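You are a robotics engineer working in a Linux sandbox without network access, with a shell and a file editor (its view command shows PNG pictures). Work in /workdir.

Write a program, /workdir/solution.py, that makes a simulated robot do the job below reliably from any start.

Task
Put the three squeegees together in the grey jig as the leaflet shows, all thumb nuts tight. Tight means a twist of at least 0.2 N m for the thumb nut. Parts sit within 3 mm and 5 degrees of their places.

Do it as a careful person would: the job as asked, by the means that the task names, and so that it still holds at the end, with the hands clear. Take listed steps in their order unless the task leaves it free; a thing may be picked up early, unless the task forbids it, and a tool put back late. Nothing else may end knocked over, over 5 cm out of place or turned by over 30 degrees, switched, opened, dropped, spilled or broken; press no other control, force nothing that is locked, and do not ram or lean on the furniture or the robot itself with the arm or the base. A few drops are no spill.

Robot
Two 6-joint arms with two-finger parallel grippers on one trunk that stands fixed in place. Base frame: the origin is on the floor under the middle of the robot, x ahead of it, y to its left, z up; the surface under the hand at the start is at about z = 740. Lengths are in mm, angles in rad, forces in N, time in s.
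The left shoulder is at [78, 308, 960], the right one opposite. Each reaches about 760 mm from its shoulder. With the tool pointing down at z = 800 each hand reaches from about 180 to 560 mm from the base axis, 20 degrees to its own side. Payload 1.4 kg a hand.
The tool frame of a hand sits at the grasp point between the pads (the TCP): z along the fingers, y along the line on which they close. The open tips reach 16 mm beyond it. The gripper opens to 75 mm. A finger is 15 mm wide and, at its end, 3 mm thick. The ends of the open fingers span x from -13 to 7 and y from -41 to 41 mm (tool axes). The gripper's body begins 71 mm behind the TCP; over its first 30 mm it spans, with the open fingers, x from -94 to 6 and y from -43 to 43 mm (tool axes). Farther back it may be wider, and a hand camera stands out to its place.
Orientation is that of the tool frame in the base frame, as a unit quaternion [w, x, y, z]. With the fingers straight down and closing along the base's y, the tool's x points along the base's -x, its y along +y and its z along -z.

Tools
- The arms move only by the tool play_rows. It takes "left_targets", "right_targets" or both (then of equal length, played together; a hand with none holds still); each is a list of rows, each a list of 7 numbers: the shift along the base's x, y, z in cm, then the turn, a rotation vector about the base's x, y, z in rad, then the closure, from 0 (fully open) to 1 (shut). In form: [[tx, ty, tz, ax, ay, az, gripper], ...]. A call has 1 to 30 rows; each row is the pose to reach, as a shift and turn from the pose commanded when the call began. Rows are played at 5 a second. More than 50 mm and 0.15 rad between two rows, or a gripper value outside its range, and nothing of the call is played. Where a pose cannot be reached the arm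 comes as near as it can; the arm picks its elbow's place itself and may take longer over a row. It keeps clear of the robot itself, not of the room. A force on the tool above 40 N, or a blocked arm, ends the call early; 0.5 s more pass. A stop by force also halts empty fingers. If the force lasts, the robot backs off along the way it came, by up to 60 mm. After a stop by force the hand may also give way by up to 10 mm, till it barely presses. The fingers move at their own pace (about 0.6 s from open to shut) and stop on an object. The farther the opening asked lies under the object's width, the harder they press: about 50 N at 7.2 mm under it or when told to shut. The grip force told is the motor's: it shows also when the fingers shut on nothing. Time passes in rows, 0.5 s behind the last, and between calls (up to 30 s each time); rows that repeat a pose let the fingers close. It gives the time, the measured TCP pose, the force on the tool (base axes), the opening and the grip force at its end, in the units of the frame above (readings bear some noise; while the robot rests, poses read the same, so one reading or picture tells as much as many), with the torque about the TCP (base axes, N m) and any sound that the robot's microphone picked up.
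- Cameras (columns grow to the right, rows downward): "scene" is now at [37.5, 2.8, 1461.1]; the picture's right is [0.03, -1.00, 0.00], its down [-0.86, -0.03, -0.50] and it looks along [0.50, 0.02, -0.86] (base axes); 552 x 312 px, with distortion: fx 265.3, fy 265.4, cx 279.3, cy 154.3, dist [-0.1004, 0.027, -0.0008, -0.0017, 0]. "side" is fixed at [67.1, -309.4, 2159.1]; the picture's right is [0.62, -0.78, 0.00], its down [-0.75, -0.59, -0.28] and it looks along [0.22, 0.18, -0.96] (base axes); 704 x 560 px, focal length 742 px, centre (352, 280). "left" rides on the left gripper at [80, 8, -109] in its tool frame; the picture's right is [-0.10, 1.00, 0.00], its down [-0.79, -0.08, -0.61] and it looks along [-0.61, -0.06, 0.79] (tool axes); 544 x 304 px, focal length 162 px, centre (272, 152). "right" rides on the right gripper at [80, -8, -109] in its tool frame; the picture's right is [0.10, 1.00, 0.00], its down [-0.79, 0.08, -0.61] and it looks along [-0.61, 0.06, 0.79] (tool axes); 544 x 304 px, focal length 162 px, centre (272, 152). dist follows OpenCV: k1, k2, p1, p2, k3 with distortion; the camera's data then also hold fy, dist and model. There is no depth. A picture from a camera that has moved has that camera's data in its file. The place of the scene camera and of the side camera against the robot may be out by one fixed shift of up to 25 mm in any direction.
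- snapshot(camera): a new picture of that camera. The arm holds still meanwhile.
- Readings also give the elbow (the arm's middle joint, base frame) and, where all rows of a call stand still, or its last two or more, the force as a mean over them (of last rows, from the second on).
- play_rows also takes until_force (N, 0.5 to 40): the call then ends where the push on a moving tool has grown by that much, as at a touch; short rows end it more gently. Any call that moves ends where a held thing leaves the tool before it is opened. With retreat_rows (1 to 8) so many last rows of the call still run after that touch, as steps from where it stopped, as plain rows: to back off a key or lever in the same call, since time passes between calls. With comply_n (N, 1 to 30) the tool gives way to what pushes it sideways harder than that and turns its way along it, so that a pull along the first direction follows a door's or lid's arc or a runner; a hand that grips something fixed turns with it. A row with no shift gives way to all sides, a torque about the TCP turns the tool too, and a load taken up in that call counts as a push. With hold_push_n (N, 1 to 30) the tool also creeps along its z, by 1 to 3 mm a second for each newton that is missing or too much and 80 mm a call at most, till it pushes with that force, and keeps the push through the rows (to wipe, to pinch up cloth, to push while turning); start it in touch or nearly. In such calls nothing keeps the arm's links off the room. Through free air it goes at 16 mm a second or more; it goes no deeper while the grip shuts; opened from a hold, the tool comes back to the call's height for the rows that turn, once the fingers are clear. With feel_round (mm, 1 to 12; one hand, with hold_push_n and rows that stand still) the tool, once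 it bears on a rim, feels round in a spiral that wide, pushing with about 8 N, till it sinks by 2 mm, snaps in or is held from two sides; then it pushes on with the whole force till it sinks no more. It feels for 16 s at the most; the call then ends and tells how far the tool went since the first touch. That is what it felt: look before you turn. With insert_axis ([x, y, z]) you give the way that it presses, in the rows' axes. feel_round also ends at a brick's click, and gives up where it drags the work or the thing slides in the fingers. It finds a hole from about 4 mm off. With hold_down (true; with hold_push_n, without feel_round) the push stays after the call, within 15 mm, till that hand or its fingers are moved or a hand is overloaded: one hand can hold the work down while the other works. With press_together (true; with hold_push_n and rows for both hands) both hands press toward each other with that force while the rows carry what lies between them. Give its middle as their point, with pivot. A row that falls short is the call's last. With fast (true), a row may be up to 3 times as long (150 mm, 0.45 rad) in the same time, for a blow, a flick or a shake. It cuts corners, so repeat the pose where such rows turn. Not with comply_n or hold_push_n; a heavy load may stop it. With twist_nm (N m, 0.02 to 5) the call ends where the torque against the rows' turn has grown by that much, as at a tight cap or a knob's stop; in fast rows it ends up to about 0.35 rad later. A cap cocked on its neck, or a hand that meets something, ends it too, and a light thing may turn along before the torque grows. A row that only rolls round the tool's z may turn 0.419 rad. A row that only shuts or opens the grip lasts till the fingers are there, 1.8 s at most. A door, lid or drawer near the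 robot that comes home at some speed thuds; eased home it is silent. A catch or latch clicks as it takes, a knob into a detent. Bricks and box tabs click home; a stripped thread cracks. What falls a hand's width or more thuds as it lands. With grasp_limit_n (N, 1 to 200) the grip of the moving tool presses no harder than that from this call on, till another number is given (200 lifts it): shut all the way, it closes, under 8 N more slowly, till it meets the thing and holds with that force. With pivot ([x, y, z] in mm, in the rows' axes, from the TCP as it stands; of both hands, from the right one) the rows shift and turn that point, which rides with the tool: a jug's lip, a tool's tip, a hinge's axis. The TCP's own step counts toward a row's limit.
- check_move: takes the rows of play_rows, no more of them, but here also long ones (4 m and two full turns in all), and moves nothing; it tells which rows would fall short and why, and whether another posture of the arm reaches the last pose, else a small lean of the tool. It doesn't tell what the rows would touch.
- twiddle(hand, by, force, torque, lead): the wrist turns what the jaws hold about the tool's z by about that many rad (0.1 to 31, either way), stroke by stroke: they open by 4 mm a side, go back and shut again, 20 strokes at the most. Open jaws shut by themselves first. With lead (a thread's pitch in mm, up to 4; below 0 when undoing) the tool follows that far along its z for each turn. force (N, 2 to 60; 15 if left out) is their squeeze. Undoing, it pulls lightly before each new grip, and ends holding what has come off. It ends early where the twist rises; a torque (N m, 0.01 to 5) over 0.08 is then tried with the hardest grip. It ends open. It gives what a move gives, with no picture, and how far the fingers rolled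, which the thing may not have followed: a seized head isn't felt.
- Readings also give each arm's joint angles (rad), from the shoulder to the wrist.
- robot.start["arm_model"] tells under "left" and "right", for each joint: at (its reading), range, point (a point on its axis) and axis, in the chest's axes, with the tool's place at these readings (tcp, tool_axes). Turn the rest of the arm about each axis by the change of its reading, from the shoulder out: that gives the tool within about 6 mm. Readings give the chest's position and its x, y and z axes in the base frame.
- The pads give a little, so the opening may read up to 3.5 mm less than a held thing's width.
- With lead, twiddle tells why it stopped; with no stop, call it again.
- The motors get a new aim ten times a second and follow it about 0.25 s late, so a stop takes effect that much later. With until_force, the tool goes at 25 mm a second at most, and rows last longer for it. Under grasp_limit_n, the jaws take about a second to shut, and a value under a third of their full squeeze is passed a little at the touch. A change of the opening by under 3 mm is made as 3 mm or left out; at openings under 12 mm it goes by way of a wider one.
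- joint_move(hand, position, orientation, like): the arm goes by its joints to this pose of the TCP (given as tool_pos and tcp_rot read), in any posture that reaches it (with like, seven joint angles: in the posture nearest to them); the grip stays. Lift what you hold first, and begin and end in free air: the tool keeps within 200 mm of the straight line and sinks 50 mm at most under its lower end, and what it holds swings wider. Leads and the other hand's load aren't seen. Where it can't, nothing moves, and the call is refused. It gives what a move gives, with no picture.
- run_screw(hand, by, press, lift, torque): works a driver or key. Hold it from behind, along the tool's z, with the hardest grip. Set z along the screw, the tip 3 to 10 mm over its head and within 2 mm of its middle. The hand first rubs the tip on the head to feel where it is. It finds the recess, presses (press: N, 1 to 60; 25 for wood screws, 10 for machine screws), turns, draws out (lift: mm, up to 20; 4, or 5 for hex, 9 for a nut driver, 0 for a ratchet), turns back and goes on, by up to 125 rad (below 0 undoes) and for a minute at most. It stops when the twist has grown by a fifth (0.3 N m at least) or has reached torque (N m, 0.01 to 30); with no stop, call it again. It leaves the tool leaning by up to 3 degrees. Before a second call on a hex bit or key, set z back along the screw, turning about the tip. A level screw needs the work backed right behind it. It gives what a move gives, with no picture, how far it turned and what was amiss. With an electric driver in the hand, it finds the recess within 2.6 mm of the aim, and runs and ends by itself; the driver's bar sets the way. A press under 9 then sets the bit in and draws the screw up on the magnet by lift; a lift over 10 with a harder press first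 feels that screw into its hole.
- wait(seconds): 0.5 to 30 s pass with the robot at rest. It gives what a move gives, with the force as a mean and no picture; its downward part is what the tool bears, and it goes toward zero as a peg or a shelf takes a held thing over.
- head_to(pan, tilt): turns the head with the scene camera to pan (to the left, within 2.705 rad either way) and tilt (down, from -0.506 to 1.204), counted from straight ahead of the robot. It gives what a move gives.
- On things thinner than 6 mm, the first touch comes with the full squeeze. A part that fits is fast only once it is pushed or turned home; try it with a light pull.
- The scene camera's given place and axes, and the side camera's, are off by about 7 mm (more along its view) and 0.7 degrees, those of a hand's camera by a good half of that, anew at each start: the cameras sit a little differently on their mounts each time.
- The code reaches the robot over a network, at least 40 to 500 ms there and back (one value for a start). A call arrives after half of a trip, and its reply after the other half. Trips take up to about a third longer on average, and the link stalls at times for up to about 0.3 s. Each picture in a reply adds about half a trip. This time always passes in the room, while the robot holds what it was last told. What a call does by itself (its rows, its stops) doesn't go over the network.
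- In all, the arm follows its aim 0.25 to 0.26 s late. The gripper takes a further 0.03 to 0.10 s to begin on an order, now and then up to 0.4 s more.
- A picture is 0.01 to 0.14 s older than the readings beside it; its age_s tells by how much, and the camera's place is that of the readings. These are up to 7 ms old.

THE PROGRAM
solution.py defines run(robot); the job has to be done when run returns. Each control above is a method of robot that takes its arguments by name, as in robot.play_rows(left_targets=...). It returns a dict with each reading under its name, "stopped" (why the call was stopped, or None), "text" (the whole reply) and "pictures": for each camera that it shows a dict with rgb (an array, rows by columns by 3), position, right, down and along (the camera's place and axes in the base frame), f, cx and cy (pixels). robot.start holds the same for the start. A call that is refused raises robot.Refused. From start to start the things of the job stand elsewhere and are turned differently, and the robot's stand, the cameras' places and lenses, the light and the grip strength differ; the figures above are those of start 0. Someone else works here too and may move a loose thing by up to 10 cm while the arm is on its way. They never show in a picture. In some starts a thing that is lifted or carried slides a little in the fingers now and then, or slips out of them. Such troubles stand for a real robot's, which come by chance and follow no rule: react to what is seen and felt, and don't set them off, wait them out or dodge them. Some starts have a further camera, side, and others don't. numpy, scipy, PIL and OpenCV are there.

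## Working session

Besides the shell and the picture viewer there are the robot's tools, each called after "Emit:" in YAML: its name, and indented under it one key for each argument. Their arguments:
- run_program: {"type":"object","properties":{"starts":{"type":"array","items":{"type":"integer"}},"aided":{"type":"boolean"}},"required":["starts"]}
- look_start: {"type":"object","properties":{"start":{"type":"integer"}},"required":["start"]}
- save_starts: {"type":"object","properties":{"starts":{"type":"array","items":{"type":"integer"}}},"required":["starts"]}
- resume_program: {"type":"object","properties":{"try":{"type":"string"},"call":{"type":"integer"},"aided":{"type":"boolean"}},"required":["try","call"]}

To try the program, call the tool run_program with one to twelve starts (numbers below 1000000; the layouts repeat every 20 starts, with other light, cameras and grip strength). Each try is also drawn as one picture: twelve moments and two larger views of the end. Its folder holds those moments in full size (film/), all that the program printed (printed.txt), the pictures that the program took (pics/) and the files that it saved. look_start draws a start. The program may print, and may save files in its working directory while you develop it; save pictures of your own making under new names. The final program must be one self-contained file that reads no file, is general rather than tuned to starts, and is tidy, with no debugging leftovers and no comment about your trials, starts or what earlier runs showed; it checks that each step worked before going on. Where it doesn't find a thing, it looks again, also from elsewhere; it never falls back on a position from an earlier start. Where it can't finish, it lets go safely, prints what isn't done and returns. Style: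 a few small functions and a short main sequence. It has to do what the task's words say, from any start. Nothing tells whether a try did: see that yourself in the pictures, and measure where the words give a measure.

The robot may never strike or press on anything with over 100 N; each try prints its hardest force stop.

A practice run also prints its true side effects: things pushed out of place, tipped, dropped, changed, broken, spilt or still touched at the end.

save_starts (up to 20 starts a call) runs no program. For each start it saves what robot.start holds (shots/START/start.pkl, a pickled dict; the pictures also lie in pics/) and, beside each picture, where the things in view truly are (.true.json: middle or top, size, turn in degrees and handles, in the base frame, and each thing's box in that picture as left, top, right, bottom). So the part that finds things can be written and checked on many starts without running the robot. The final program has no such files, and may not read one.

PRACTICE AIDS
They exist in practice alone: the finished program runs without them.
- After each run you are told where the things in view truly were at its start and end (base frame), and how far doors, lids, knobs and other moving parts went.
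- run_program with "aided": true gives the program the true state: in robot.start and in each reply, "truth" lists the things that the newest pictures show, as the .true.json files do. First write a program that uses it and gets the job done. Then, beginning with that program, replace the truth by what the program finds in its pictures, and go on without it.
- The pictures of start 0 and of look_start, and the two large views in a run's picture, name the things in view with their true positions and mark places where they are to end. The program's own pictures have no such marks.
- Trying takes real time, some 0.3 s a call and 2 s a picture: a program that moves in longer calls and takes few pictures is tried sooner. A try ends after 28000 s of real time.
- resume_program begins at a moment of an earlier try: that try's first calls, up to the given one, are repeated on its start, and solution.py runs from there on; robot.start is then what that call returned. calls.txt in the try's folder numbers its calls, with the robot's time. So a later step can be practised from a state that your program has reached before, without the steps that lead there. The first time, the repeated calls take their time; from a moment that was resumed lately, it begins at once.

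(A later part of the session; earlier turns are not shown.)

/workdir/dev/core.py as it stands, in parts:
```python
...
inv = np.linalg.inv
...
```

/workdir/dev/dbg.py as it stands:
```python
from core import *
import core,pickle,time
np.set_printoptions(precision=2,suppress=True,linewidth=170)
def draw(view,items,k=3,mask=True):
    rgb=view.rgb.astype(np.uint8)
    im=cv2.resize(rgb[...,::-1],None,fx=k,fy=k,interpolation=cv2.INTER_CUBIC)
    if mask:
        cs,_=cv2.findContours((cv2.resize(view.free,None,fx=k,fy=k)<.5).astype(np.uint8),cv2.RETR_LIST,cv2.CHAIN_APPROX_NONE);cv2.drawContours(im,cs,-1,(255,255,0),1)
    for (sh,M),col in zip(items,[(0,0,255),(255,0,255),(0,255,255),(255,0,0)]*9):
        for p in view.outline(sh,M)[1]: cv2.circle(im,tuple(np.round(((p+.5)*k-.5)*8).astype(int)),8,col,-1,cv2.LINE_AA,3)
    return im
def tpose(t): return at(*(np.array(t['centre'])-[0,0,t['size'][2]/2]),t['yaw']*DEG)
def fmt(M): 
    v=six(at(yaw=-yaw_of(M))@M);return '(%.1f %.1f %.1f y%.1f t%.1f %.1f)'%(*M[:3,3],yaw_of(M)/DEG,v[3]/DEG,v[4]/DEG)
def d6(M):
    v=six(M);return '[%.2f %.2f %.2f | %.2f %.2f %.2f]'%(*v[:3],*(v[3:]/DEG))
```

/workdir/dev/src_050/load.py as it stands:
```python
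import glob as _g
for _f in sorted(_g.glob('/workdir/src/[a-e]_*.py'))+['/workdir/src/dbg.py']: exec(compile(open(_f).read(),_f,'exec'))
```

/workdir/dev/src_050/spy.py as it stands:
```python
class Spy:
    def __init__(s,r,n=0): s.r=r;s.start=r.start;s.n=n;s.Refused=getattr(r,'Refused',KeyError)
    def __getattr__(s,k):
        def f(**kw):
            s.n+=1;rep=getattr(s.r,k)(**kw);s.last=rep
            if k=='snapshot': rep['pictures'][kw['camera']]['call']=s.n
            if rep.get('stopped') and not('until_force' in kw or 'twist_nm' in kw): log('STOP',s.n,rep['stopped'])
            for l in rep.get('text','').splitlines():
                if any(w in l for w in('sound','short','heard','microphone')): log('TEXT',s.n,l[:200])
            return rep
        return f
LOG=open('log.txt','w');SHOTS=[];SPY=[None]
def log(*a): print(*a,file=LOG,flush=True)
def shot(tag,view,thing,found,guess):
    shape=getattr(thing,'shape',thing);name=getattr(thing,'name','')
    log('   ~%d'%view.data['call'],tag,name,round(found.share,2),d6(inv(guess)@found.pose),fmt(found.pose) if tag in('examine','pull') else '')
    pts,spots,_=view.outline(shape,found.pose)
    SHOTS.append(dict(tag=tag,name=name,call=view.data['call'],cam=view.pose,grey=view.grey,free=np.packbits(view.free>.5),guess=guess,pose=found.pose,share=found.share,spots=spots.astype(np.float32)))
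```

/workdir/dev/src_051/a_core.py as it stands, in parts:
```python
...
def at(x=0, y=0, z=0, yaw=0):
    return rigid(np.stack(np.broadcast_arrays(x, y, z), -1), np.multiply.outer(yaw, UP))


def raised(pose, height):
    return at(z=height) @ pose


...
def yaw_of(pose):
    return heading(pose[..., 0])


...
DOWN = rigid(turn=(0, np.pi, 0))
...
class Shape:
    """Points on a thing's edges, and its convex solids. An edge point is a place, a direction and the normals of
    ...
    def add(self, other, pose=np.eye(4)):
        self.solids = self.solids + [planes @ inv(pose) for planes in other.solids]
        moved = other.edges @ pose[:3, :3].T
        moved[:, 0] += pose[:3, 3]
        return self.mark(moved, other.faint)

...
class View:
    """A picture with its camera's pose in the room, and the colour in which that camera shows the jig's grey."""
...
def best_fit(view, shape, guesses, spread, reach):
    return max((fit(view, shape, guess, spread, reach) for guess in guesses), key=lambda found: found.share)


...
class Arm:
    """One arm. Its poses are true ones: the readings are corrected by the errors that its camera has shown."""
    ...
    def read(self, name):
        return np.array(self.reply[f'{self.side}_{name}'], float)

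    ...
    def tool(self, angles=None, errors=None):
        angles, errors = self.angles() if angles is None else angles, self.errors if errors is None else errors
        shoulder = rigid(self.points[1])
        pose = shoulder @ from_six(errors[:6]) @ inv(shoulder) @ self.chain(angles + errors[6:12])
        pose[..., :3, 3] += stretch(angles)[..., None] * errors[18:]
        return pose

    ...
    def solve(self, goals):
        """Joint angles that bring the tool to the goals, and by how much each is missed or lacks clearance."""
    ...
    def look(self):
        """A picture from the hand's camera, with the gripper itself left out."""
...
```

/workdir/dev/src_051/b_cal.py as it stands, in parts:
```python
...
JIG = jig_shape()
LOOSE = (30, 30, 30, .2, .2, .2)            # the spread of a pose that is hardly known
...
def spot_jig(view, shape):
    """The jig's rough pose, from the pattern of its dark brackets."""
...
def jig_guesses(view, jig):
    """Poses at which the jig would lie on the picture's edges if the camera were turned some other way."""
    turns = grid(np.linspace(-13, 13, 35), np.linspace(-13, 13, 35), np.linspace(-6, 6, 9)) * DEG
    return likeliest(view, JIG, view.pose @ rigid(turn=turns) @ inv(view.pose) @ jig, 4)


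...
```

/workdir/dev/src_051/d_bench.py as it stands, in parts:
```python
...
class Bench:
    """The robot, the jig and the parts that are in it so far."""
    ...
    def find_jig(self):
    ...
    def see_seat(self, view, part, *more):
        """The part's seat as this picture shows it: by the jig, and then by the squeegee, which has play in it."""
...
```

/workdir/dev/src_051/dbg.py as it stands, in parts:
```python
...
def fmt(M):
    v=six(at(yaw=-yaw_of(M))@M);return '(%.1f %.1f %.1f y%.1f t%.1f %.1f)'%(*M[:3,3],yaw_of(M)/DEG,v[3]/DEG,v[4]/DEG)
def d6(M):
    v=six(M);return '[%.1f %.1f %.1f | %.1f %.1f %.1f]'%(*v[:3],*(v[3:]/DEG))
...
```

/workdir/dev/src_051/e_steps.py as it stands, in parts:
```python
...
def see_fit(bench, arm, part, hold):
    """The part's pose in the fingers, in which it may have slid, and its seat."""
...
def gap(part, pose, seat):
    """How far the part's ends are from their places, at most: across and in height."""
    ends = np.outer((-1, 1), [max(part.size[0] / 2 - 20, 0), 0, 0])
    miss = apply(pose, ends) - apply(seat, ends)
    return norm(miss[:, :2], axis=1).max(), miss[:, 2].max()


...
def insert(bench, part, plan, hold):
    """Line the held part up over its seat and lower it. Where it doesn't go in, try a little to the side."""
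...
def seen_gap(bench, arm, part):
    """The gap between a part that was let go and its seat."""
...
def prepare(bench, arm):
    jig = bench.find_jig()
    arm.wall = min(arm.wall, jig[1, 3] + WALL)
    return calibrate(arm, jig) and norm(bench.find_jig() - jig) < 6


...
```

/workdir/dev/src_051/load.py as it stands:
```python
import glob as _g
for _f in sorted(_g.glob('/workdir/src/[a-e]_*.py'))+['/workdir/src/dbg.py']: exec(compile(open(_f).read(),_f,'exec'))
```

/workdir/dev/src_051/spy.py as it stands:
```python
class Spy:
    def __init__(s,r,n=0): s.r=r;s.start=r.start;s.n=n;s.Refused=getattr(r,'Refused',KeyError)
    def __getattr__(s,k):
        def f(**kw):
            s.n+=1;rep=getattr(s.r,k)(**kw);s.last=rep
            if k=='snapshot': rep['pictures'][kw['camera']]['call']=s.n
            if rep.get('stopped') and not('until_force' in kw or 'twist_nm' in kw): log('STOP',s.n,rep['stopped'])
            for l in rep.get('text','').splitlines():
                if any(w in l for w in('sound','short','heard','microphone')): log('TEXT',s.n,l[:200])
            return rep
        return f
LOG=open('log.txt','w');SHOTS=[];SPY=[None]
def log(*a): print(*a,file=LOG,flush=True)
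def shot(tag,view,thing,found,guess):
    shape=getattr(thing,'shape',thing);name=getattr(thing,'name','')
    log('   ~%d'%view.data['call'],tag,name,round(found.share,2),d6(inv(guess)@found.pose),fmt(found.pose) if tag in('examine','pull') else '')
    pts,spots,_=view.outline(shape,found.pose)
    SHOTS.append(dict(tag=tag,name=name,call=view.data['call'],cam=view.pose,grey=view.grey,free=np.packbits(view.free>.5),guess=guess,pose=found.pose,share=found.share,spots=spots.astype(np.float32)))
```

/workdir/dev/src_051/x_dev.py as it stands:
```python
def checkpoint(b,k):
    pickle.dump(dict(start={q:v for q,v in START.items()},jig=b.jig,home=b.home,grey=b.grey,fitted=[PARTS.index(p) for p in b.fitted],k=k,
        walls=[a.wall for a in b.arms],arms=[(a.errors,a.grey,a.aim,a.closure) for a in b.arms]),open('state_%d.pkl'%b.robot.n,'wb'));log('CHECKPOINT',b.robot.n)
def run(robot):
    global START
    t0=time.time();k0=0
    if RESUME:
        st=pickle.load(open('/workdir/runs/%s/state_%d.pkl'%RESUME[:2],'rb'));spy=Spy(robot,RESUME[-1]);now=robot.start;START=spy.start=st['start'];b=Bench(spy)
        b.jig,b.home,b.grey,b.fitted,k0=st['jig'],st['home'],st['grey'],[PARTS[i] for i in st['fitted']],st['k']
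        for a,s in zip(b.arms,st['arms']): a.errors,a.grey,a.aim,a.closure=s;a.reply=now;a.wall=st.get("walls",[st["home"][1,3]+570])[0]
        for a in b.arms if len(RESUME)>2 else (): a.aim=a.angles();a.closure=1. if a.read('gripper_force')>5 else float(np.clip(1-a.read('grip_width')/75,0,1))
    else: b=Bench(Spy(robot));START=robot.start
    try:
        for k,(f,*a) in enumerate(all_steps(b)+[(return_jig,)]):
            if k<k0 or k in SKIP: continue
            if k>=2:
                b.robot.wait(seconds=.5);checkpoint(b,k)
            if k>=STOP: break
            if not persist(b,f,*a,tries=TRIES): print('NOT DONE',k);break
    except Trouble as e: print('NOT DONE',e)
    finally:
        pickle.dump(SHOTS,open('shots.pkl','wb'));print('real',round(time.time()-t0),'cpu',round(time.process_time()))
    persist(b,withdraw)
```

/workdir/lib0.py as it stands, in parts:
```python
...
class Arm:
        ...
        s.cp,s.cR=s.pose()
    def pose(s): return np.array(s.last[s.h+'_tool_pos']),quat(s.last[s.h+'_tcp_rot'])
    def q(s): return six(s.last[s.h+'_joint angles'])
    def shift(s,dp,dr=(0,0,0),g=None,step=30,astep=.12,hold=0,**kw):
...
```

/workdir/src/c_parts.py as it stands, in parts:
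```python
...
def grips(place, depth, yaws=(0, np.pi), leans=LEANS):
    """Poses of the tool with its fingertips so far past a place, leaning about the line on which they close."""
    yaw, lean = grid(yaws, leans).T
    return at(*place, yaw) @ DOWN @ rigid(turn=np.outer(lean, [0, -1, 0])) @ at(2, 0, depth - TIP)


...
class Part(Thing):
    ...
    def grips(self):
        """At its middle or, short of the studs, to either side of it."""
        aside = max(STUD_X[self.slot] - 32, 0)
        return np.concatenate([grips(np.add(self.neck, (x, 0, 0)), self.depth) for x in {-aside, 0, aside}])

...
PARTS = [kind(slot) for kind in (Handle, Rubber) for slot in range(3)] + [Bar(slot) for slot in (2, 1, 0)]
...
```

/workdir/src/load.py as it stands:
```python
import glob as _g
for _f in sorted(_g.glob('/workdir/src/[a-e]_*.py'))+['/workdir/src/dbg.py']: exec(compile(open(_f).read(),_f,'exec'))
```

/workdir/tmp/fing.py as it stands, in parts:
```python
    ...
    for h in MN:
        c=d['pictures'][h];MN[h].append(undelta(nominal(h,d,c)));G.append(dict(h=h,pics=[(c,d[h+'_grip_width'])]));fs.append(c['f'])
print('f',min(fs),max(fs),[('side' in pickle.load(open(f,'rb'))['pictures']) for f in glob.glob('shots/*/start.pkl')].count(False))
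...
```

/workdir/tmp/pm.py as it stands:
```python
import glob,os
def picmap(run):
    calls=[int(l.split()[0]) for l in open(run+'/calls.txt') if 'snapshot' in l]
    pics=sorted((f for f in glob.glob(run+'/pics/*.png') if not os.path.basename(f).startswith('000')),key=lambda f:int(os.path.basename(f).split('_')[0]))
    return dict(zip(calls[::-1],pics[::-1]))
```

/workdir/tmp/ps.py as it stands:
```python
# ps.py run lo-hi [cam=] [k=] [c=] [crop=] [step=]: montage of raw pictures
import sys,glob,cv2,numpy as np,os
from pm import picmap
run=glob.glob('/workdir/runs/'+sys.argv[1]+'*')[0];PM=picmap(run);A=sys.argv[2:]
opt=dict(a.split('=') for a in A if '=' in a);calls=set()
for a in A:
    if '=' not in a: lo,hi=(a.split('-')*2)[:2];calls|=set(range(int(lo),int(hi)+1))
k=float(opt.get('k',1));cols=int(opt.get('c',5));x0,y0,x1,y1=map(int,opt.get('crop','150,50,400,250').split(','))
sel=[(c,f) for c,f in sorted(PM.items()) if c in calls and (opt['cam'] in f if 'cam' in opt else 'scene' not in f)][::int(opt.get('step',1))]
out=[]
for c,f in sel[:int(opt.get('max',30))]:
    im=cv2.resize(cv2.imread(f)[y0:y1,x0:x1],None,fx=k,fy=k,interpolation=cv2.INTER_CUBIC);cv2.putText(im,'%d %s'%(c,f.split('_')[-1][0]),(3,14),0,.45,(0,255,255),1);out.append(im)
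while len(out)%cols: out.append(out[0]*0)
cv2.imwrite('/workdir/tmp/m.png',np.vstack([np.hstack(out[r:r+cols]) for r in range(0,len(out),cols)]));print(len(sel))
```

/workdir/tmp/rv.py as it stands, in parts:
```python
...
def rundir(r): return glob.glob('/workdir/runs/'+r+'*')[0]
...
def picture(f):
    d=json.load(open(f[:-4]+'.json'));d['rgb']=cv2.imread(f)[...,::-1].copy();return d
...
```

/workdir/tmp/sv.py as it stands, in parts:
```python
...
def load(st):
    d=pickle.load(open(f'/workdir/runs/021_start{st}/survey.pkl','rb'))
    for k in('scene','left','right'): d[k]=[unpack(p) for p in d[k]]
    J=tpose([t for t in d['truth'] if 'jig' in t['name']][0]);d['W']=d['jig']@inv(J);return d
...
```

View /workdir/tmp/m.png

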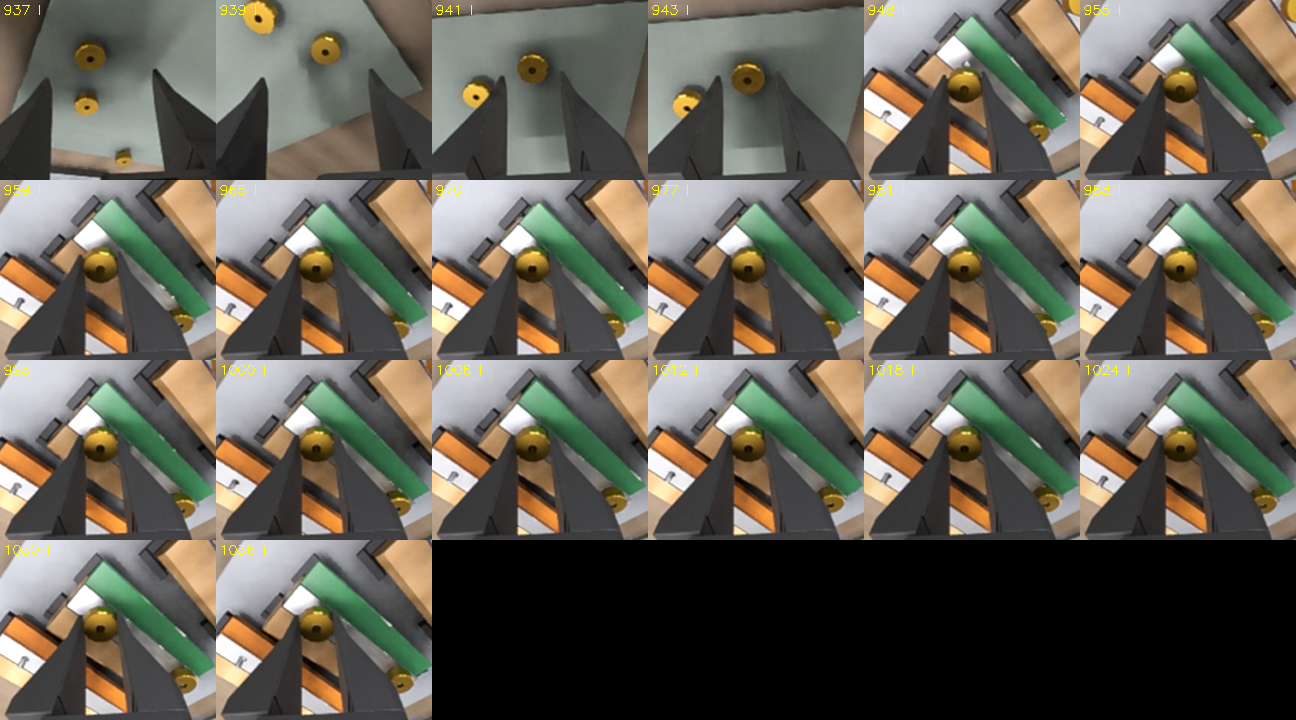

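```bash
cd /workdir/tmp && cat > t_h.py <<'E'
exec(open('/workdir/tmp/rv.py').read())
run=rundir('052_start916');PM=picmap(run)
v=View(picture(PM[933]));jig=spot_jig(v,JIG).pose
work=Shape().add(JIG)
for p in PARTS[:12]: work.add(p.shape,p.seat)
for c in sorted(PM):
    if 'scene' in PM[c]: continue
    if 610<c<640 or 715<c<745 or 825<c<855 or 944<c<972:
        v=View(picture(PM[c]));f=best_fit(v,work,jig_guesses(v,jig),LOOSE,8)
        print(c,PM[c][-9:-4],round(f.share,2),(inv(f.pose)@v.pose)[:3,3],v.pose[:3,3])
E
python3 t_h.py; sed -n 944,966p ../runs/052_start916/calls.txt | tr '\n' ';'; python3 ps.py 052_start918 264-289 380-440 c=6 k=1.0 crop=165,50,385,230
```

```text
611 _left 0.85 [-362.81   -7.03  154.92] [365.  311.4 902.8]
616 _left 0.57 [-104.47 -124.73  190.53] [242.6  55.3 944.1]
623 _left 0.52 [-109.24 -120.31  177.8 ] [245.7  58.9 931.7]
627 _left 0.24 [-101.42 -130.81  167.81] [245.5  57.3 921.3]
631 _left 0.55 [-107.09 -122.02  197.07] [244.4  57.9 949.9]
634 right 0.53 [  58.23 -166.    185.35] [ 205.9 -117.3  918.6]
636 right 0.51 [  56.74 -165.3   179.01] [ 206.1 -115.2  912.9]
717 _left 0.0 [-404.07   22.34  180.1 ] [373.  356.1 919.9]
719 _left 0.0 [-401.88   22.19  163.9 ] [372.9 353.9 903.7]
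724 _left 0.64 [ -45.94 -123.11  190.69] [245.2  -2.  944. ]
730 _left 0.37 [ -61.94 -116.83  178.34] [248.5   0.7 932. ]
735 _left 0.29 [ -59.06 -118.01  171.17] [245.9  -1.3 920.7]
739 _left 0.61 [ -46.27 -123.55  197.27] [245.7  -1.3 951.6]
743 right 0.52 [ 112.47 -174.97  187.17] [ 198.9 -171.2  920.5]
826 _left 0.54 [-231.43  -15.26  168.45] [347.9 174.  917.9]
829 _left 0.53 [-231.14  -13.58  151.08] [348.7 173.5 902.6]
832 _left 0.48 [-232.97  -14.51  156.02] [349.6 176.9 903.7]
837 _left 0.52 [-116.36  -54.32  192.56] [310.7  63.6 945.5]
844 _left 0.5 [-118.17  -48.81  181.25] [315.3  64.5 934.6]
850 _left 0.48 [-117.98  -51.75  170.67] [312.4  64.4 923.4]
854 _left 0.54 [-116.94  -52.    198.58] [313.4  64.2 951.7]
948 _left 0.5 [ 94.94 -60.14 196.26] [ 313.7 -152.8  931.9]
955 _left 0.49 [ 94.87 -64.96 188.47] [ 311.6 -153.1  922.8]
959 _left 0.55 [ 95.15 -57.8  183.79] [ 316.4 -154.7  918.4]
965 _left 0.5 [ 93.22 -61.78 176.13] [ 312.6 -153.4  909.8]
970 _left 0.48 [ 95.43 -61.26 175.49] [ 313.5 -153.3  910.4]
944 1703.0 s play_rows;945 1704.5 s play_rows;946 1705.9 s play_rows;947 1709.9 s play_rows;948 1710.2 s snapshot;949 1711.5 s play_rows;950 1712.5 s play_rows;951 1713.4 s play_rows;952 1715.4 s play_rows;953 1716.3 s play_rows;954 1717.3 s play_rows;955 1717.6 s snapshot;956 1718.9 s play_rows;957 1719.9 s play_rows;958 1721.1 s play_rows;959 1721.4 s snapshot;960 1722.6 s play_rows;961 1723.6 s play_rows;962 1724.5 s play_rows;963 1726.6 s play_rows;964 1727.7 s play_rows;965 1728.0 s snapshot;966 1729.2 s play_rows;22
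```

View /workdir/tmp/m.png

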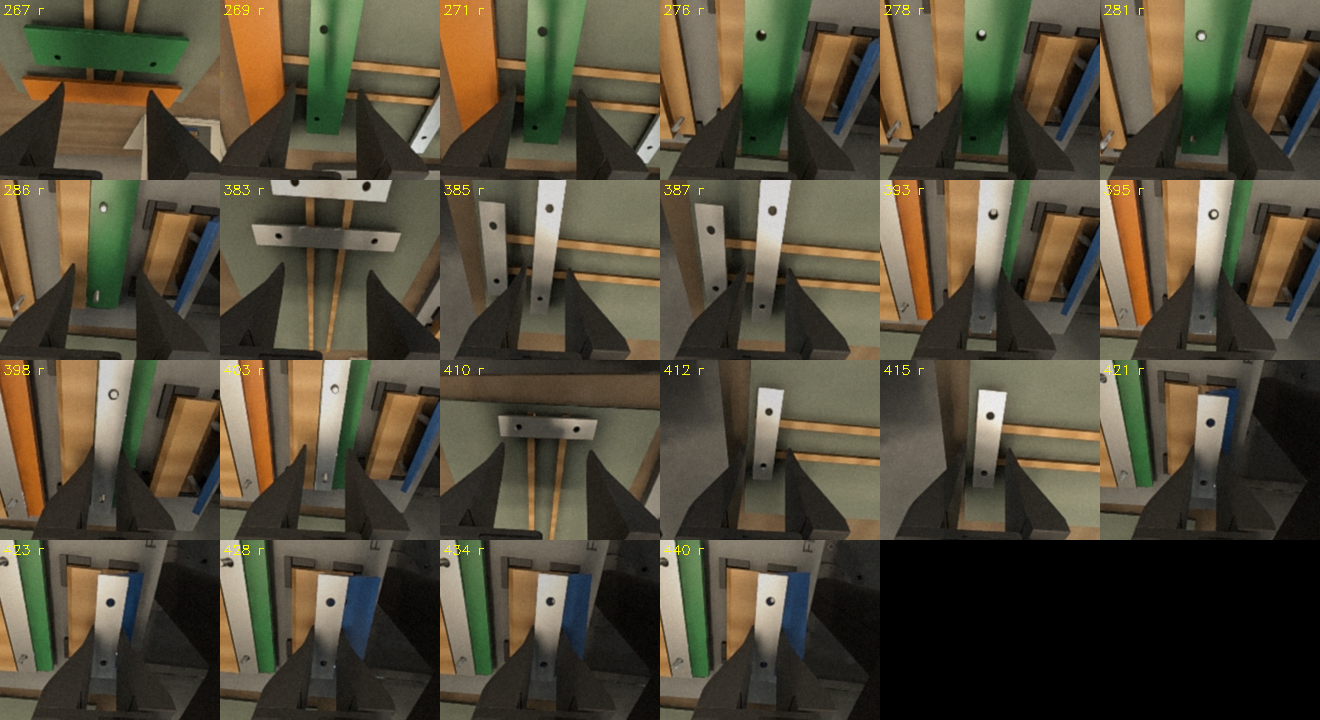

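```bash
cd /workdir/tmp && python3 ps.py 052_start918 224-263 c=4 k=1.45 crop=165,50,385,230; cp m.png m1.png;  sed -n 223,264p ../runs/052_start918/calls.txt | awk '{printf "%s:%s:%s ", $1,$2,substr($4,1,1)}'; python3 ps.py 052_start916 955-977 c=2 k=2.2 crop=130,40,420,230
```

```text
9
223:321.7:s 224:323.9:h 225:324.1:s 226:328.5:p 227:328.7:s 228:332.8:p 229:333.1:s 230:334.2:p 231:334.4:s 232:336.7:p 233:338.3:p 234:339.4:p 235:343.1:p 236:343.3:s 237:344.7:p 238:345.0:s 239:346.1:p 240:347.1:p 241:349.7:p 242:350.9:p 243:351.2:s 244:352.7:p 245:353.6:p 246:354.6:p 247:355.6:p 248:357.5:p 249:358.7:p 250:359.0:s 251:360.2:p 252:361.1:p 253:362.8:p 254:364.0:p 255:364.2:s 256:365.4:p 257:366.8:p 258:367.9:p 259:370.3:p 260:370.6:s 261:375.6:p 262:376.9:h 263:377.1:s 264:379.3:h 5
```

View /workdir/tmp/m1.png

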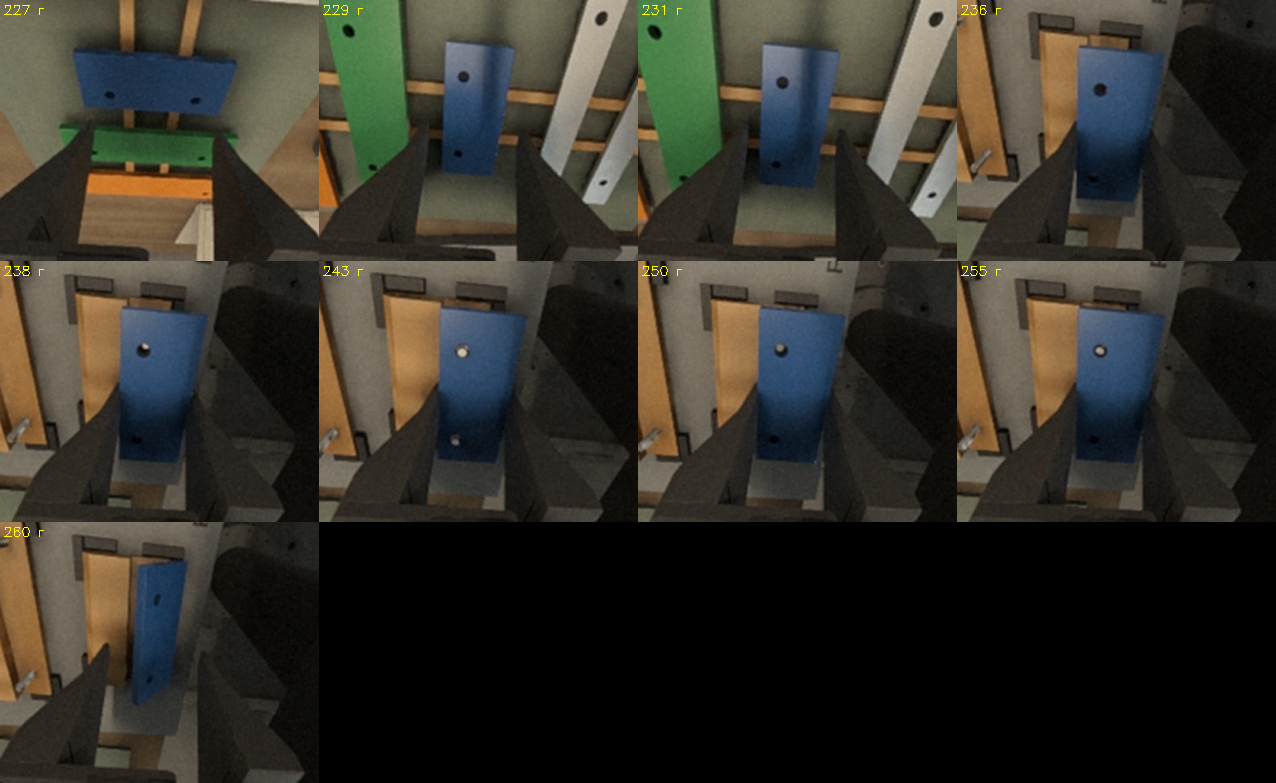

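View /workdir/tmp/m.png

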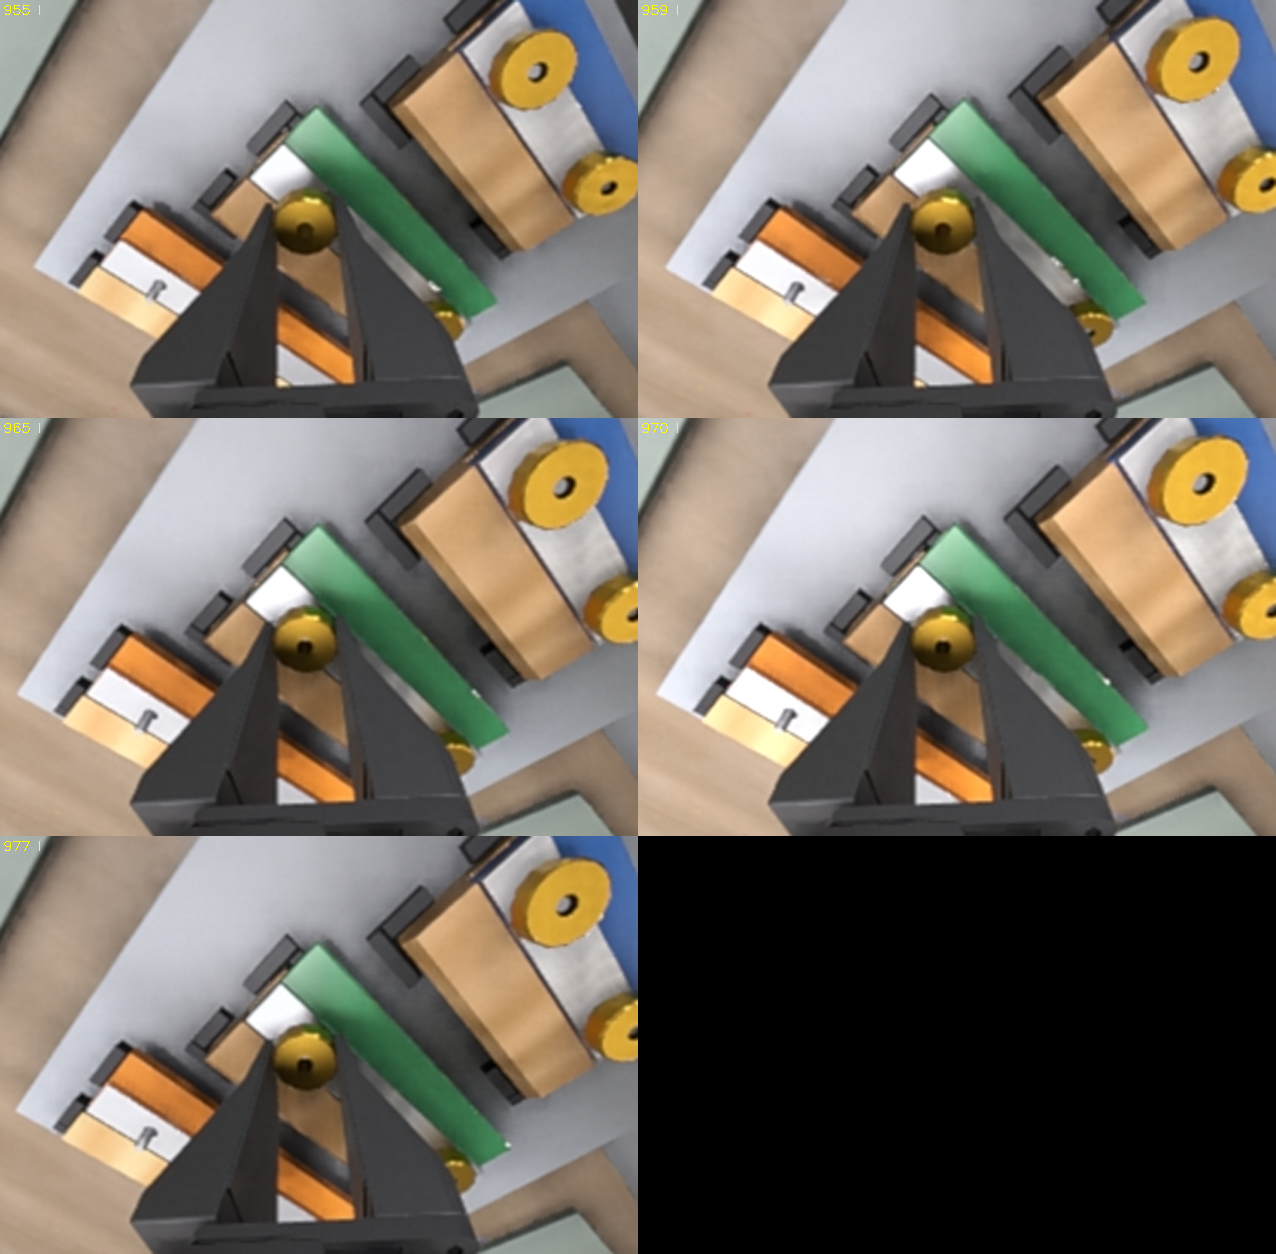

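Emit:
save_starts:
  starts: [914,916,918]

```text
shots/914: start.pkl, pics/000_scene.true.json, pics/000_right.true.json, pics/000_left.true.json, pics/000_side.true.json
shots/916: start.pkl, pics/000_scene.true.json, pics/000_right.true.json, pics/000_left.true.json, pics/000_side.true.json
shots/918: start.pkl, pics/000_scene.true.json, pics/000_right.true.json, pics/000_left.true.json, pics/000_side.true.json
```

```bash
cd /workdir; ls shots/916; cat runs/052_start916/pics/$(ls runs/052_start916/pics | grep left.json | sed -n 20p); echo; grep -h "down" runs/04[5-9]*/log.txt runs/050*/log.txt | wc -l
```

```text
pics
start.pkl
{"position": [312.6, -153.4, 909.8], "right": [-0.7177, 0.6928, 0.0703], "down": [0.5857, 0.5458, 0.5992], "along": [0.3767, 0.4712, -0.7975], "f": 162.3, "cx": 272.0, "cy": 152.0, "age_s": 0.111}
1025
```

```bash
cd /workdir/tmp && cat > replay.py <<'E'
# replay.py RUN [lastcall]: run the dev source on a final-build run's pictures; readings come from the next picture's camera pose
import sys,os
RUN=sys.argv[1];LAST=int(sys.argv[2]) if len(sys.argv)>2 else 10**9;SRC=os.environ.get('SRC','/workdir/src')
import glob as _g
for _f in sorted(_g.glob(SRC+'/[a-e]_*.py'))+[SRC+'/dbg.py']: exec(compile(open(_f).read(),_f,'exec'))
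sys.path.insert(0,'/workdir/tmp');from pm import picmap
run=glob.glob('/workdir/runs/'+RUN+'*')[0];PM=picmap(run);os.chdir(run);exec(open(SRC+'/spy.py').read());EXTRA=0
START=pickle.load(open('/workdir/shots/%s/start.pkl'%run.split('start')[-1],'rb'))
def picture(c):
    f=PM[c];d=json.load(open(f[:-4]+'.json'));d['rgb']=cv2.imread(f)[...,::-1].copy();d['call']=c;return d
class R:
    start=START;Refused=KeyError;queue=sorted(PM)
    def head_to(s,**k): pass
    def snapshot(s,camera):
        c=s.queue.pop(0);assert camera in PM[c],(c,camera);s.n=c;return {'pictures':{camera:picture(c)}}
robot=R();b=Bench(robot)
def pose_arm(arm,c,width):
    T=View(picture(c)).pose@inv(arm.mount);e=arm.errors;arm.errors=e*0;q=arm.solve(T)[0];arm.errors=e
    full=np.array(START[arm.side+'_joint angles'],float);full[arm.used]=q
    arm.reply={**START,arm.side+'_joint angles':full,arm.side+'_tool_pos':T[:3,3],arm.side+'_grip_width':width,'stopped':None}
def go(arm,*g,opening=None,**k):
    c=next((c for c in robot.queue if arm.side in PM[c]),None)
    pose_arm(arm,c,75 if opening is None else opening)
Arm.go=go;Arm.park=lambda a:None;Arm.within_reach=lambda a,g:g
for arm in b.arms:
    while not prepare(b,arm): pass
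b.home=b.find_jig()
def at_call(c,width):
    arm=b.arms['right' in PM[c]];pose_arm(arm,c,width);robot.queue=[c];return arm
def jig_at(c,n):
    b.fitted=PARTS[:n];robot.queue=[c];return b.find_jig()
def save(call,k):
    pickle.dump(dict(start=START,jig=b.jig,home=b.home,grey=b.grey,fitted=[PARTS.index(p) for p in b.fitted],k=k,walls=[a.wall for a in b.arms],arms=[(a.errors,a.grey,a.aim,a.closure) for a in b.arms]),open('state_%d.pkl'%call,'wb'))
exec(open('/workdir/tmp/'+os.environ['THEN']).read())
pickle.dump(SHOTS,open('shots.pkl','wb'))
E
cat > r916.py <<'E'
jig_at(933,12);save(931,3+9+6);part=PARTS[12]
arm=at_call(948,24);seat=b.jig@part.seat
v=arm.look();seat=b.see_seat(v,part)
hold=inv(arm.tool())@raised(seat,28)@at(yaw=yaw_of(inv(seat)@arm.tool()@DOWN))
for c in (948,955,959,965,970,977,981):
    arm=at_call(c,24);seen,seat=see_fit(b,arm,part,hold)
    if c==948: hold=seen
    print(c,np.round(gap(part,arm.tool()@seen,seat),1),fmt(seat),fmt(arm.tool()@DOWN))
E
cat > r918.py <<'E'
jig_at(223,3);save(221,6);part=PARTS[3]
arm=at_call(236,40);seat=b.jig@part.seat
v=arm.look();seat=b.see_seat(v,part)
hold=inv(arm.tool())@raised(seat,40)
arm=at_call(238,40);hold=inv(arm.tool())@raised(seat,31)
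G=part.grips();g=G[norm(inv(G)-hold,axis=(1,2)).argmin()];print(d6(g@hold));hold=inv(g)
for c in (236,238,243,250,255):
    arm=at_call(c,40);seen,seat=see_fit(b,arm,part,hold)
    print(c,np.round(gap(part,arm.tool()@seen,seat),1),fmt(seat),fmt(arm.tool()@DOWN))
print(seen_gap(b,at_call(260,56),part))
E
echo 'jig_at(1304,15);save(1302,3+9+12)' > r914.py
(THEN=r916.py python3 replay.py 052_start916 > o1.txt 2>&1 &  THEN=r918.py python3 replay.py 052_start918 > o2.txt 2>&1; wait);  THEN=r914.py python3 replay.py 052_start914; cat o1.txt ../runs/052_start916/log.txt o2.txt ../runs/052_start918/log.txt | cut -c1-170
```

```text
948 [ 0.4 28.1] (360.9 -98.8 777.3 y-88.9 t0.2 -0.1) (360.6 -99.6 825.8 y51.2 t0.1 5.1)
955 [ 2.5 20.4] (363.2 -100.2 776.1 y-88.6 t0.3 0.1) (359.4 -100.8 816.9 y51.2 t-0.6 5.1)
959 [ 3.2 15. ] (361.2 -100.6 777.0 y-88.7 t0.4 0.1) (363.2 -101.3 812.3 y51.5 t-0.0 5.1)
965 [1.8 7.4] (361.9 -101.0 776.4 y-88.8 t0.6 0.3) (360.6 -100.4 804.2 y51.1 t-0.5 4.8)
970 [1.4 7.8] (362.8 -99.9 776.8 y-88.3 t0.6 0.4) (361.7 -99.7 805.0 y51.1 t-0.3 4.5)
977 [1.4 7.3] (362.4 -100.9 776.7 y-88.5 t0.6 0.3) (361.3 -100.5 804.4 y51.5 t-0.3 4.8)
981 [ 3.3 14. ] (359.4 -99.9 776.6 y-89.3 t0.4 -0.1) (361.6 -102.4 810.9 y51.4 t-0.2 4.2)
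jig (505.0 -45.2 740.0 y-90.5 t0.1 0.0) 0.99
cal left 14 0.85 1.0 [-14.98   7.     6.34] [ 0.5   0.14  0.33 -0.8   0.08  0.05 -5.66 -3.88 -1.61] [3.73 0.44 4.89] [0. 0. 0.]
jig (505.0 -45.2 740.0 y-90.5 t0.1 0.0) 0.99
jig (505.0 -45.2 740.0 y-90.5 t0.1 0.0) 0.99
cal right 15 0.82 1.0 [-1.11 10.08  1.62] [-0.51 -0.17 -0.12 -0.27  0.08  0.09 -0.92  0.25 -0.8 ] [ 0.53  1.82 -7.41] [ 0.72 -1.27  0.06]
jig (505.1 -45.2 740.0 y-90.5 t0.1 0.0) 0.99
jig (505.0 -45.2 740.0 y-90.5 t0.1 0.0) 0.99
jig (370.8 -48.1 740.0 y-88.6 t0.1 -0.0) 0.78
   ~948 jig  0.62 [1.8 -1.2 1.2 | 0.1 -0.3 -0.1] 
   ~948 seat  0.5 [-1.7 0.2 0.0 | -0.0 0.0 -0.2] 
   ~948 hold medium squeegee's right nut 0.74 [0.1 -0.4 0.0 | 0.0 -0.0 0.0] 
   ~948 jig  0.67 [0.1 0.0 -0.1 | 0.1 0.1 0.1] 
   ~948 seat  0.43 [-1.4 0.1 0.1 | -0.0 0.0 -0.3] 
   ~955 hold medium squeegee's right nut 0.91 [0.3 -0.4 0.0 | 0.0 -0.0 0.0] 
   ~955 jig  0.7 [-0.4 2.1 -1.0 | 0.1 0.2 0.1] 
   ~955 seat  0.53 [0.4 0.3 0.1 | -0.0 0.0 -0.1] 
   ~959 hold medium squeegee's right nut 0.91 [0.3 -0.3 0.0 | 0.0 -0.0 0.0] 
   ~959 jig  0.69 [0.3 -1.8 0.9 | 0.2 0.0 -0.0] 
   ~959 seat  0.47 [0.4 0.2 0.2 | -0.0 0.0 -0.1] 
   ~965 hold medium squeegee's right nut 0.78 [0.1 0.0 0.0 | -0.0 -0.0 -0.0] 
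   ~965 jig  0.69 [0.3 0.9 -0.4 | 0.1 0.2 -0.1] 
   ~965 seat  0.52 [0.4 0.2 0.2 | -0.0 0.0 -0.1] 
   ~970 hold medium squeegee's right nut 0.88 [-0.0 -0.1 0.0 | 0.0 -0.0 0.0] 
   ~970 jig  0.67 [-0.8 0.1 0.4 | -0.0 0.0 0.1] 
   ~970 seat  0.49 [0.1 0.9 0.2 | -0.0 0.0 0.3] 
   ~977 hold medium squeegee's right nut 0.83 [-0.2 0.0 0.0 | 0.0 -0.0 -0.0] 
   ~977 jig  0.69 [0.7 -0.3 -0.2 | 0.0 -0.1 -0.1] 
   ~977 seat  0.46 [0.4 0.8 0.2 | -0.0 0.0 0.2] 
   ~981 hold medium squeegee's right nut 0.83 [-0.3 -0.0 0.0 | 0.0 -0.0 0.0] 
   ~981 jig  0.64 [0.9 -1.9 -0.2 | -0.1 -0.3 -0.1] 
   ~981 seat  0.21 [-1.3 -0.3 -0.0 | -0.0 -0.0 -0.6] 
[0.4 -0.0 -0.5 | 0.1 24.8 -0.2]
236 [ 3. 41.] (271.3 -55.3 763.7 y-87.8 t-0.1 0.1) (273.4 -56.3 819.8 y92.7 t0.3 4.6)
238 [ 1.5 31. ] (269.8 -54.1 764.2 y-87.5 t-0.3 0.2) (271.3 -54.6 809.8 y92.3 t0.3 4.7)
243 [ 2.1 14. ] (270.6 -54.8 764.3 y-87.7 t-0.2 0.1) (270.5 -54.2 793.5 y92.3 t0.1 4.3)
250 [ 6.4 34.3] (270.6 -56.0 764.3 y-87.7 t-0.3 0.1) (269.7 -56.4 807.3 y91.9 t0.2 10.3)
255 [ 7.2 26.1] (270.9 -55.4 764.1 y-87.7 t-0.2 0.1) (270.7 -57.8 803.8 y92.1 t0.4 4.7)
(np.float64(2.5499564822103613), np.float64(-11.630450179963873))
jig (454.0 -54.0 740.0 y-89.3 t-0.1 0.0) 0.94
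cal left 14 0.81 1.0 [ 3.67 -8.93  4.66] [ 0.81 -0.27  0.22 -0.49  0.45  0.34  0.34 -0.13  0.55] [-3.61  3.61 -0.87] [-0.43  0.35 -0.12]
jig (454.0 -54.0 740.0 y-89.3 t-0.1 0.0) 0.94
jig (454.0 -54.0 740.0 y-89.3 t-0.1 0.0) 0.93
cal right 15 0.71 1.0 [ 6.63 -8.1   2.76] [-0.45 -0.02  0.17  0.39  0.22  0.19 -0.4   0.18  1.55] [ 0.67 -1.51  2.17] [-1.07  0.98 -0.11]
jig (454.0 -54.0 740.0 y-89.3 t-0.1 0.0) 0.94
jig (454.0 -54.0 740.0 y-89.3 t-0.1 0.0) 0.94
jig (386.7 -50.5 740.0 y-87.2 t-0.1 0.0) 0.77
   ~236 jig  0.65 [0.0 -2.2 -0.6 | -0.0 0.1 -0.3] 
   ~236 seat  0.29 [-0.2 0.7 0.0 | -0.0 0.0 -0.3] 
   ~236 hold short rubber 0.5 [-0.8 -0.0 -3.6 | 0.1 18.5 0.1] 
   ~236 jig  0.79 [-0.0 0.0 -0.0 | 0.0 0.0 0.0] 
   ~236 seat  0.73 [-0.2 0.7 0.0 | 0.0 0.0 -0.3] 
   ~238 hold short rubber 0.56 [-0.5 0.0 0.5 | 0.0 24.7 0.1] 
   ~238 jig  0.79 [-1.8 -1.5 0.3 | -0.1 0.0 0.2] 
   ~238 seat  0.77 [-0.2 0.7 0.0 | -0.0 0.0 -0.3] 
   ~243 hold short rubber 0.44 [-0.4 0.1 -5.9 | 0.0 14.4 0.0] 
   ~243 jig  0.74 [1.0 0.7 0.1 | 0.0 -0.0 -0.1] 
   ~243 seat  0.75 [-0.2 0.8 0.0 | 0.0 0.0 -0.2] 
   ~250 hold short rubber 0.43 [1.4 -0.2 -3.6 | 0.2 14.0 -0.2] 
   ~250 jig  0.8 [1.3 0.0 -0.1 | -0.1 -0.0 -0.1] 
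   ~250 seat  0.77 [-0.2 0.6 0.0 | 0.0 0.0 -0.2] 
   ~255 hold short rubber 0.49 [0.8 0.0 -6.9 | 0.1 11.1 -0.0] 
   ~255 jig  0.78 [-0.7 0.3 -0.0 | 0.1 0.1 0.0] 
   ~255 seat  0.66 [-0.2 0.7 0.0 | 0.0 0.0 -0.3] 
   ~260 jig  0.66 [-0.2 0.3 -0.4 | 0.1 0.0 0.0] 
   ~260 seat  0.39 [0.2 0.8 -0.0 | 0.0 0.0 0.0] 
   ~260 seated short rubber 0.53 [-1.4 2.0 -12.5 | -0.2 1.6 0.3] 
```

```bash
cd /workdir/tmp && sed -i 's/g=G\[norm(inv(G)-hold,axis=(1,2)).argmin()\]/g=G[norm((inv(G)-hold)*[100,100,100,1],axis=(1,2)).argmin()]/' r918.py && THEN=r918.py python3 replay.py 052_start918; grep "hold\|seated" ../runs/052_start918/log.txt; python3 sh.py 052_start918 hold seated k=2 c=3 crop=175,50,385,230; cat > t_hist.py <<'E'
import glob,re,numpy as np,collections
H=collections.defaultdict(list);S=collections.defaultdict(list)
for f in sorted(glob.glob('/workdir/runs/04[0-9]*/log.txt')+glob.glob('/workdir/runs/050*/log.txt')):
    P=open(f.replace('log','printed')).read()
    if 'NOT DONE' in P or 'Traceback' in P: continue
    for l in open(f):
        if l.startswith('=='): k=l.split(' t ')[0].split()[-1];step=l.split()[1]
        if l.startswith('  down'): H[k].append((float(l.split()[1]),float(l.split()[2]),f.split('/')[-2]))
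        if ' seated ' in l:
            m=re.search(r'([\d.]+) \[(.*)\|',l);S[k,step].append([float(m[1])]+list(map(float,m[2].split())))
for k,v in H.items():
    print(k,len(v),sorted(collections.Counter(int(h//1) for a,h,_ in v).items()))
    print('   across when low',np.percentile([a for a,h,_ in v if h<dict(nut=8.6,handle=4,rubber=22,bar=15)[k]],[50,90,99,100]))
for k,v in S.items():
    v=np.array(v);print(k,len(v),'share',np.percentile(v[:,0],[0,1,5,50]).round(2),'z',np.percentile(v[:,3],[0,1,5,50,95,99,100]).round(1))
E
python3 t_hist.py
```

```text
[1.8 -0.0 0.0 | 0.1 -0.2 -0.2]
236 [ 2.5 42.6] (271.3 -55.3 763.7 y-87.8 t-0.1 0.1) (273.4 -56.3 819.8 y92.7 t0.3 4.6)
238 [ 1.4 31.6] (269.8 -54.1 764.2 y-87.5 t-0.3 0.2) (271.3 -54.6 809.8 y92.3 t0.3 4.7)
243 [ 3.8 12.1] (270.6 -54.8 764.3 y-87.7 t-0.3 0.1) (270.5 -54.2 793.5 y92.3 t0.1 4.3)
250 [ 2.  31.8] (270.6 -56.0 764.3 y-87.7 t-0.3 0.1) (269.7 -56.4 807.3 y91.9 t0.2 10.3)
255 [ 1.  21.6] (270.9 -55.4 764.2 y-87.7 t-0.3 0.1) (270.7 -57.8 803.8 y92.1 t0.4 4.7)
(np.float64(2.55428484914752), np.float64(-11.679745553189036))
   ~236 hold short rubber 0.74 [1.1 -0.1 1.4 | 0.2 -0.6 0.2] 
   ~238 hold short rubber 0.6 [0.9 -0.1 1.1 | 0.0 -0.4 0.2] 
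   ~243 hold short rubber 0.71 [-1.8 0.7 -5.0 | 0.0 5.2 0.3] 
   ~250 hold short rubber 0.72 [0.9 -0.1 1.0 | 0.0 -0.3 0.1] 
   ~255 hold short rubber 0.66 [-2.0 0.9 -6.0 | -0.1 5.7 0.6] 
   ~260 seated short rubber 0.54 [-1.4 2.0 -12.5 | -0.2 1.6 0.3] 
6
handle 173 [(-1, 4), (0, 55), (1, 81), (2, 7), (3, 4), (4, 3), (5, 10), (6, 6), (7, 2), (8, 1)]
   across when low [0.59 0.97 1.47 2.36]
rubber 171 [(11, 2), (12, 9), (13, 28), (14, 49), (15, 33), (16, 17), (17, 11), (19, 3), (24, 9), (25, 6), (27, 2), (29, 2)]
   across when low [0.815  1.515  2.9294 3.03  ]
bar 174 [(3, 1), (4, 5), (5, 8), (6, 32), (7, 30), (8, 26), (9, 20), (10, 22), (11, 8), (12, 4), (16, 1), (17, 2), (18, 10), (19, 2), (20, 1), (21, 1), (22, 1)]
   across when low [1.    2.01  3.833 4.49 ]
nut 484 [(5, 28), (6, 183), (7, 97), (8, 8), (9, 2), (10, 4), (12, 10), (13, 34), (14, 66), (15, 37), (16, 10), (17, 3), (18, 1), (21, 1)]
   across when low [ 0.69    1.631   4.9801 11.47  ]
('handle', 'place') 151 share [0.7  0.72 0.74 0.83] z [-1.3 -1.1 -0.7  0.1  0.6  0.9  1.3]
('rubber', 'place') 151 share [0.58 0.62 0.66 0.78] z [-1.3 -1.   0.4  2.9  4.8  6.4  8.3]
('bar', 'place') 151 share [0.66 0.68 0.71 0.82] z [-3.4 -3.2 -2.5 -0.8  1.8  3.4  3.9]
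('nut', 'place') 312 share [0.48 0.5  0.62 0.78] z [ 1.9  3.   3.8  5.6  7.5  9.5 12. ]
('nut', 'tighten') 301 share [0.38 0.47 0.53 0.66] z [-2.1 -1.7 -0.9  0.8  2.   2.9  3.7]
```

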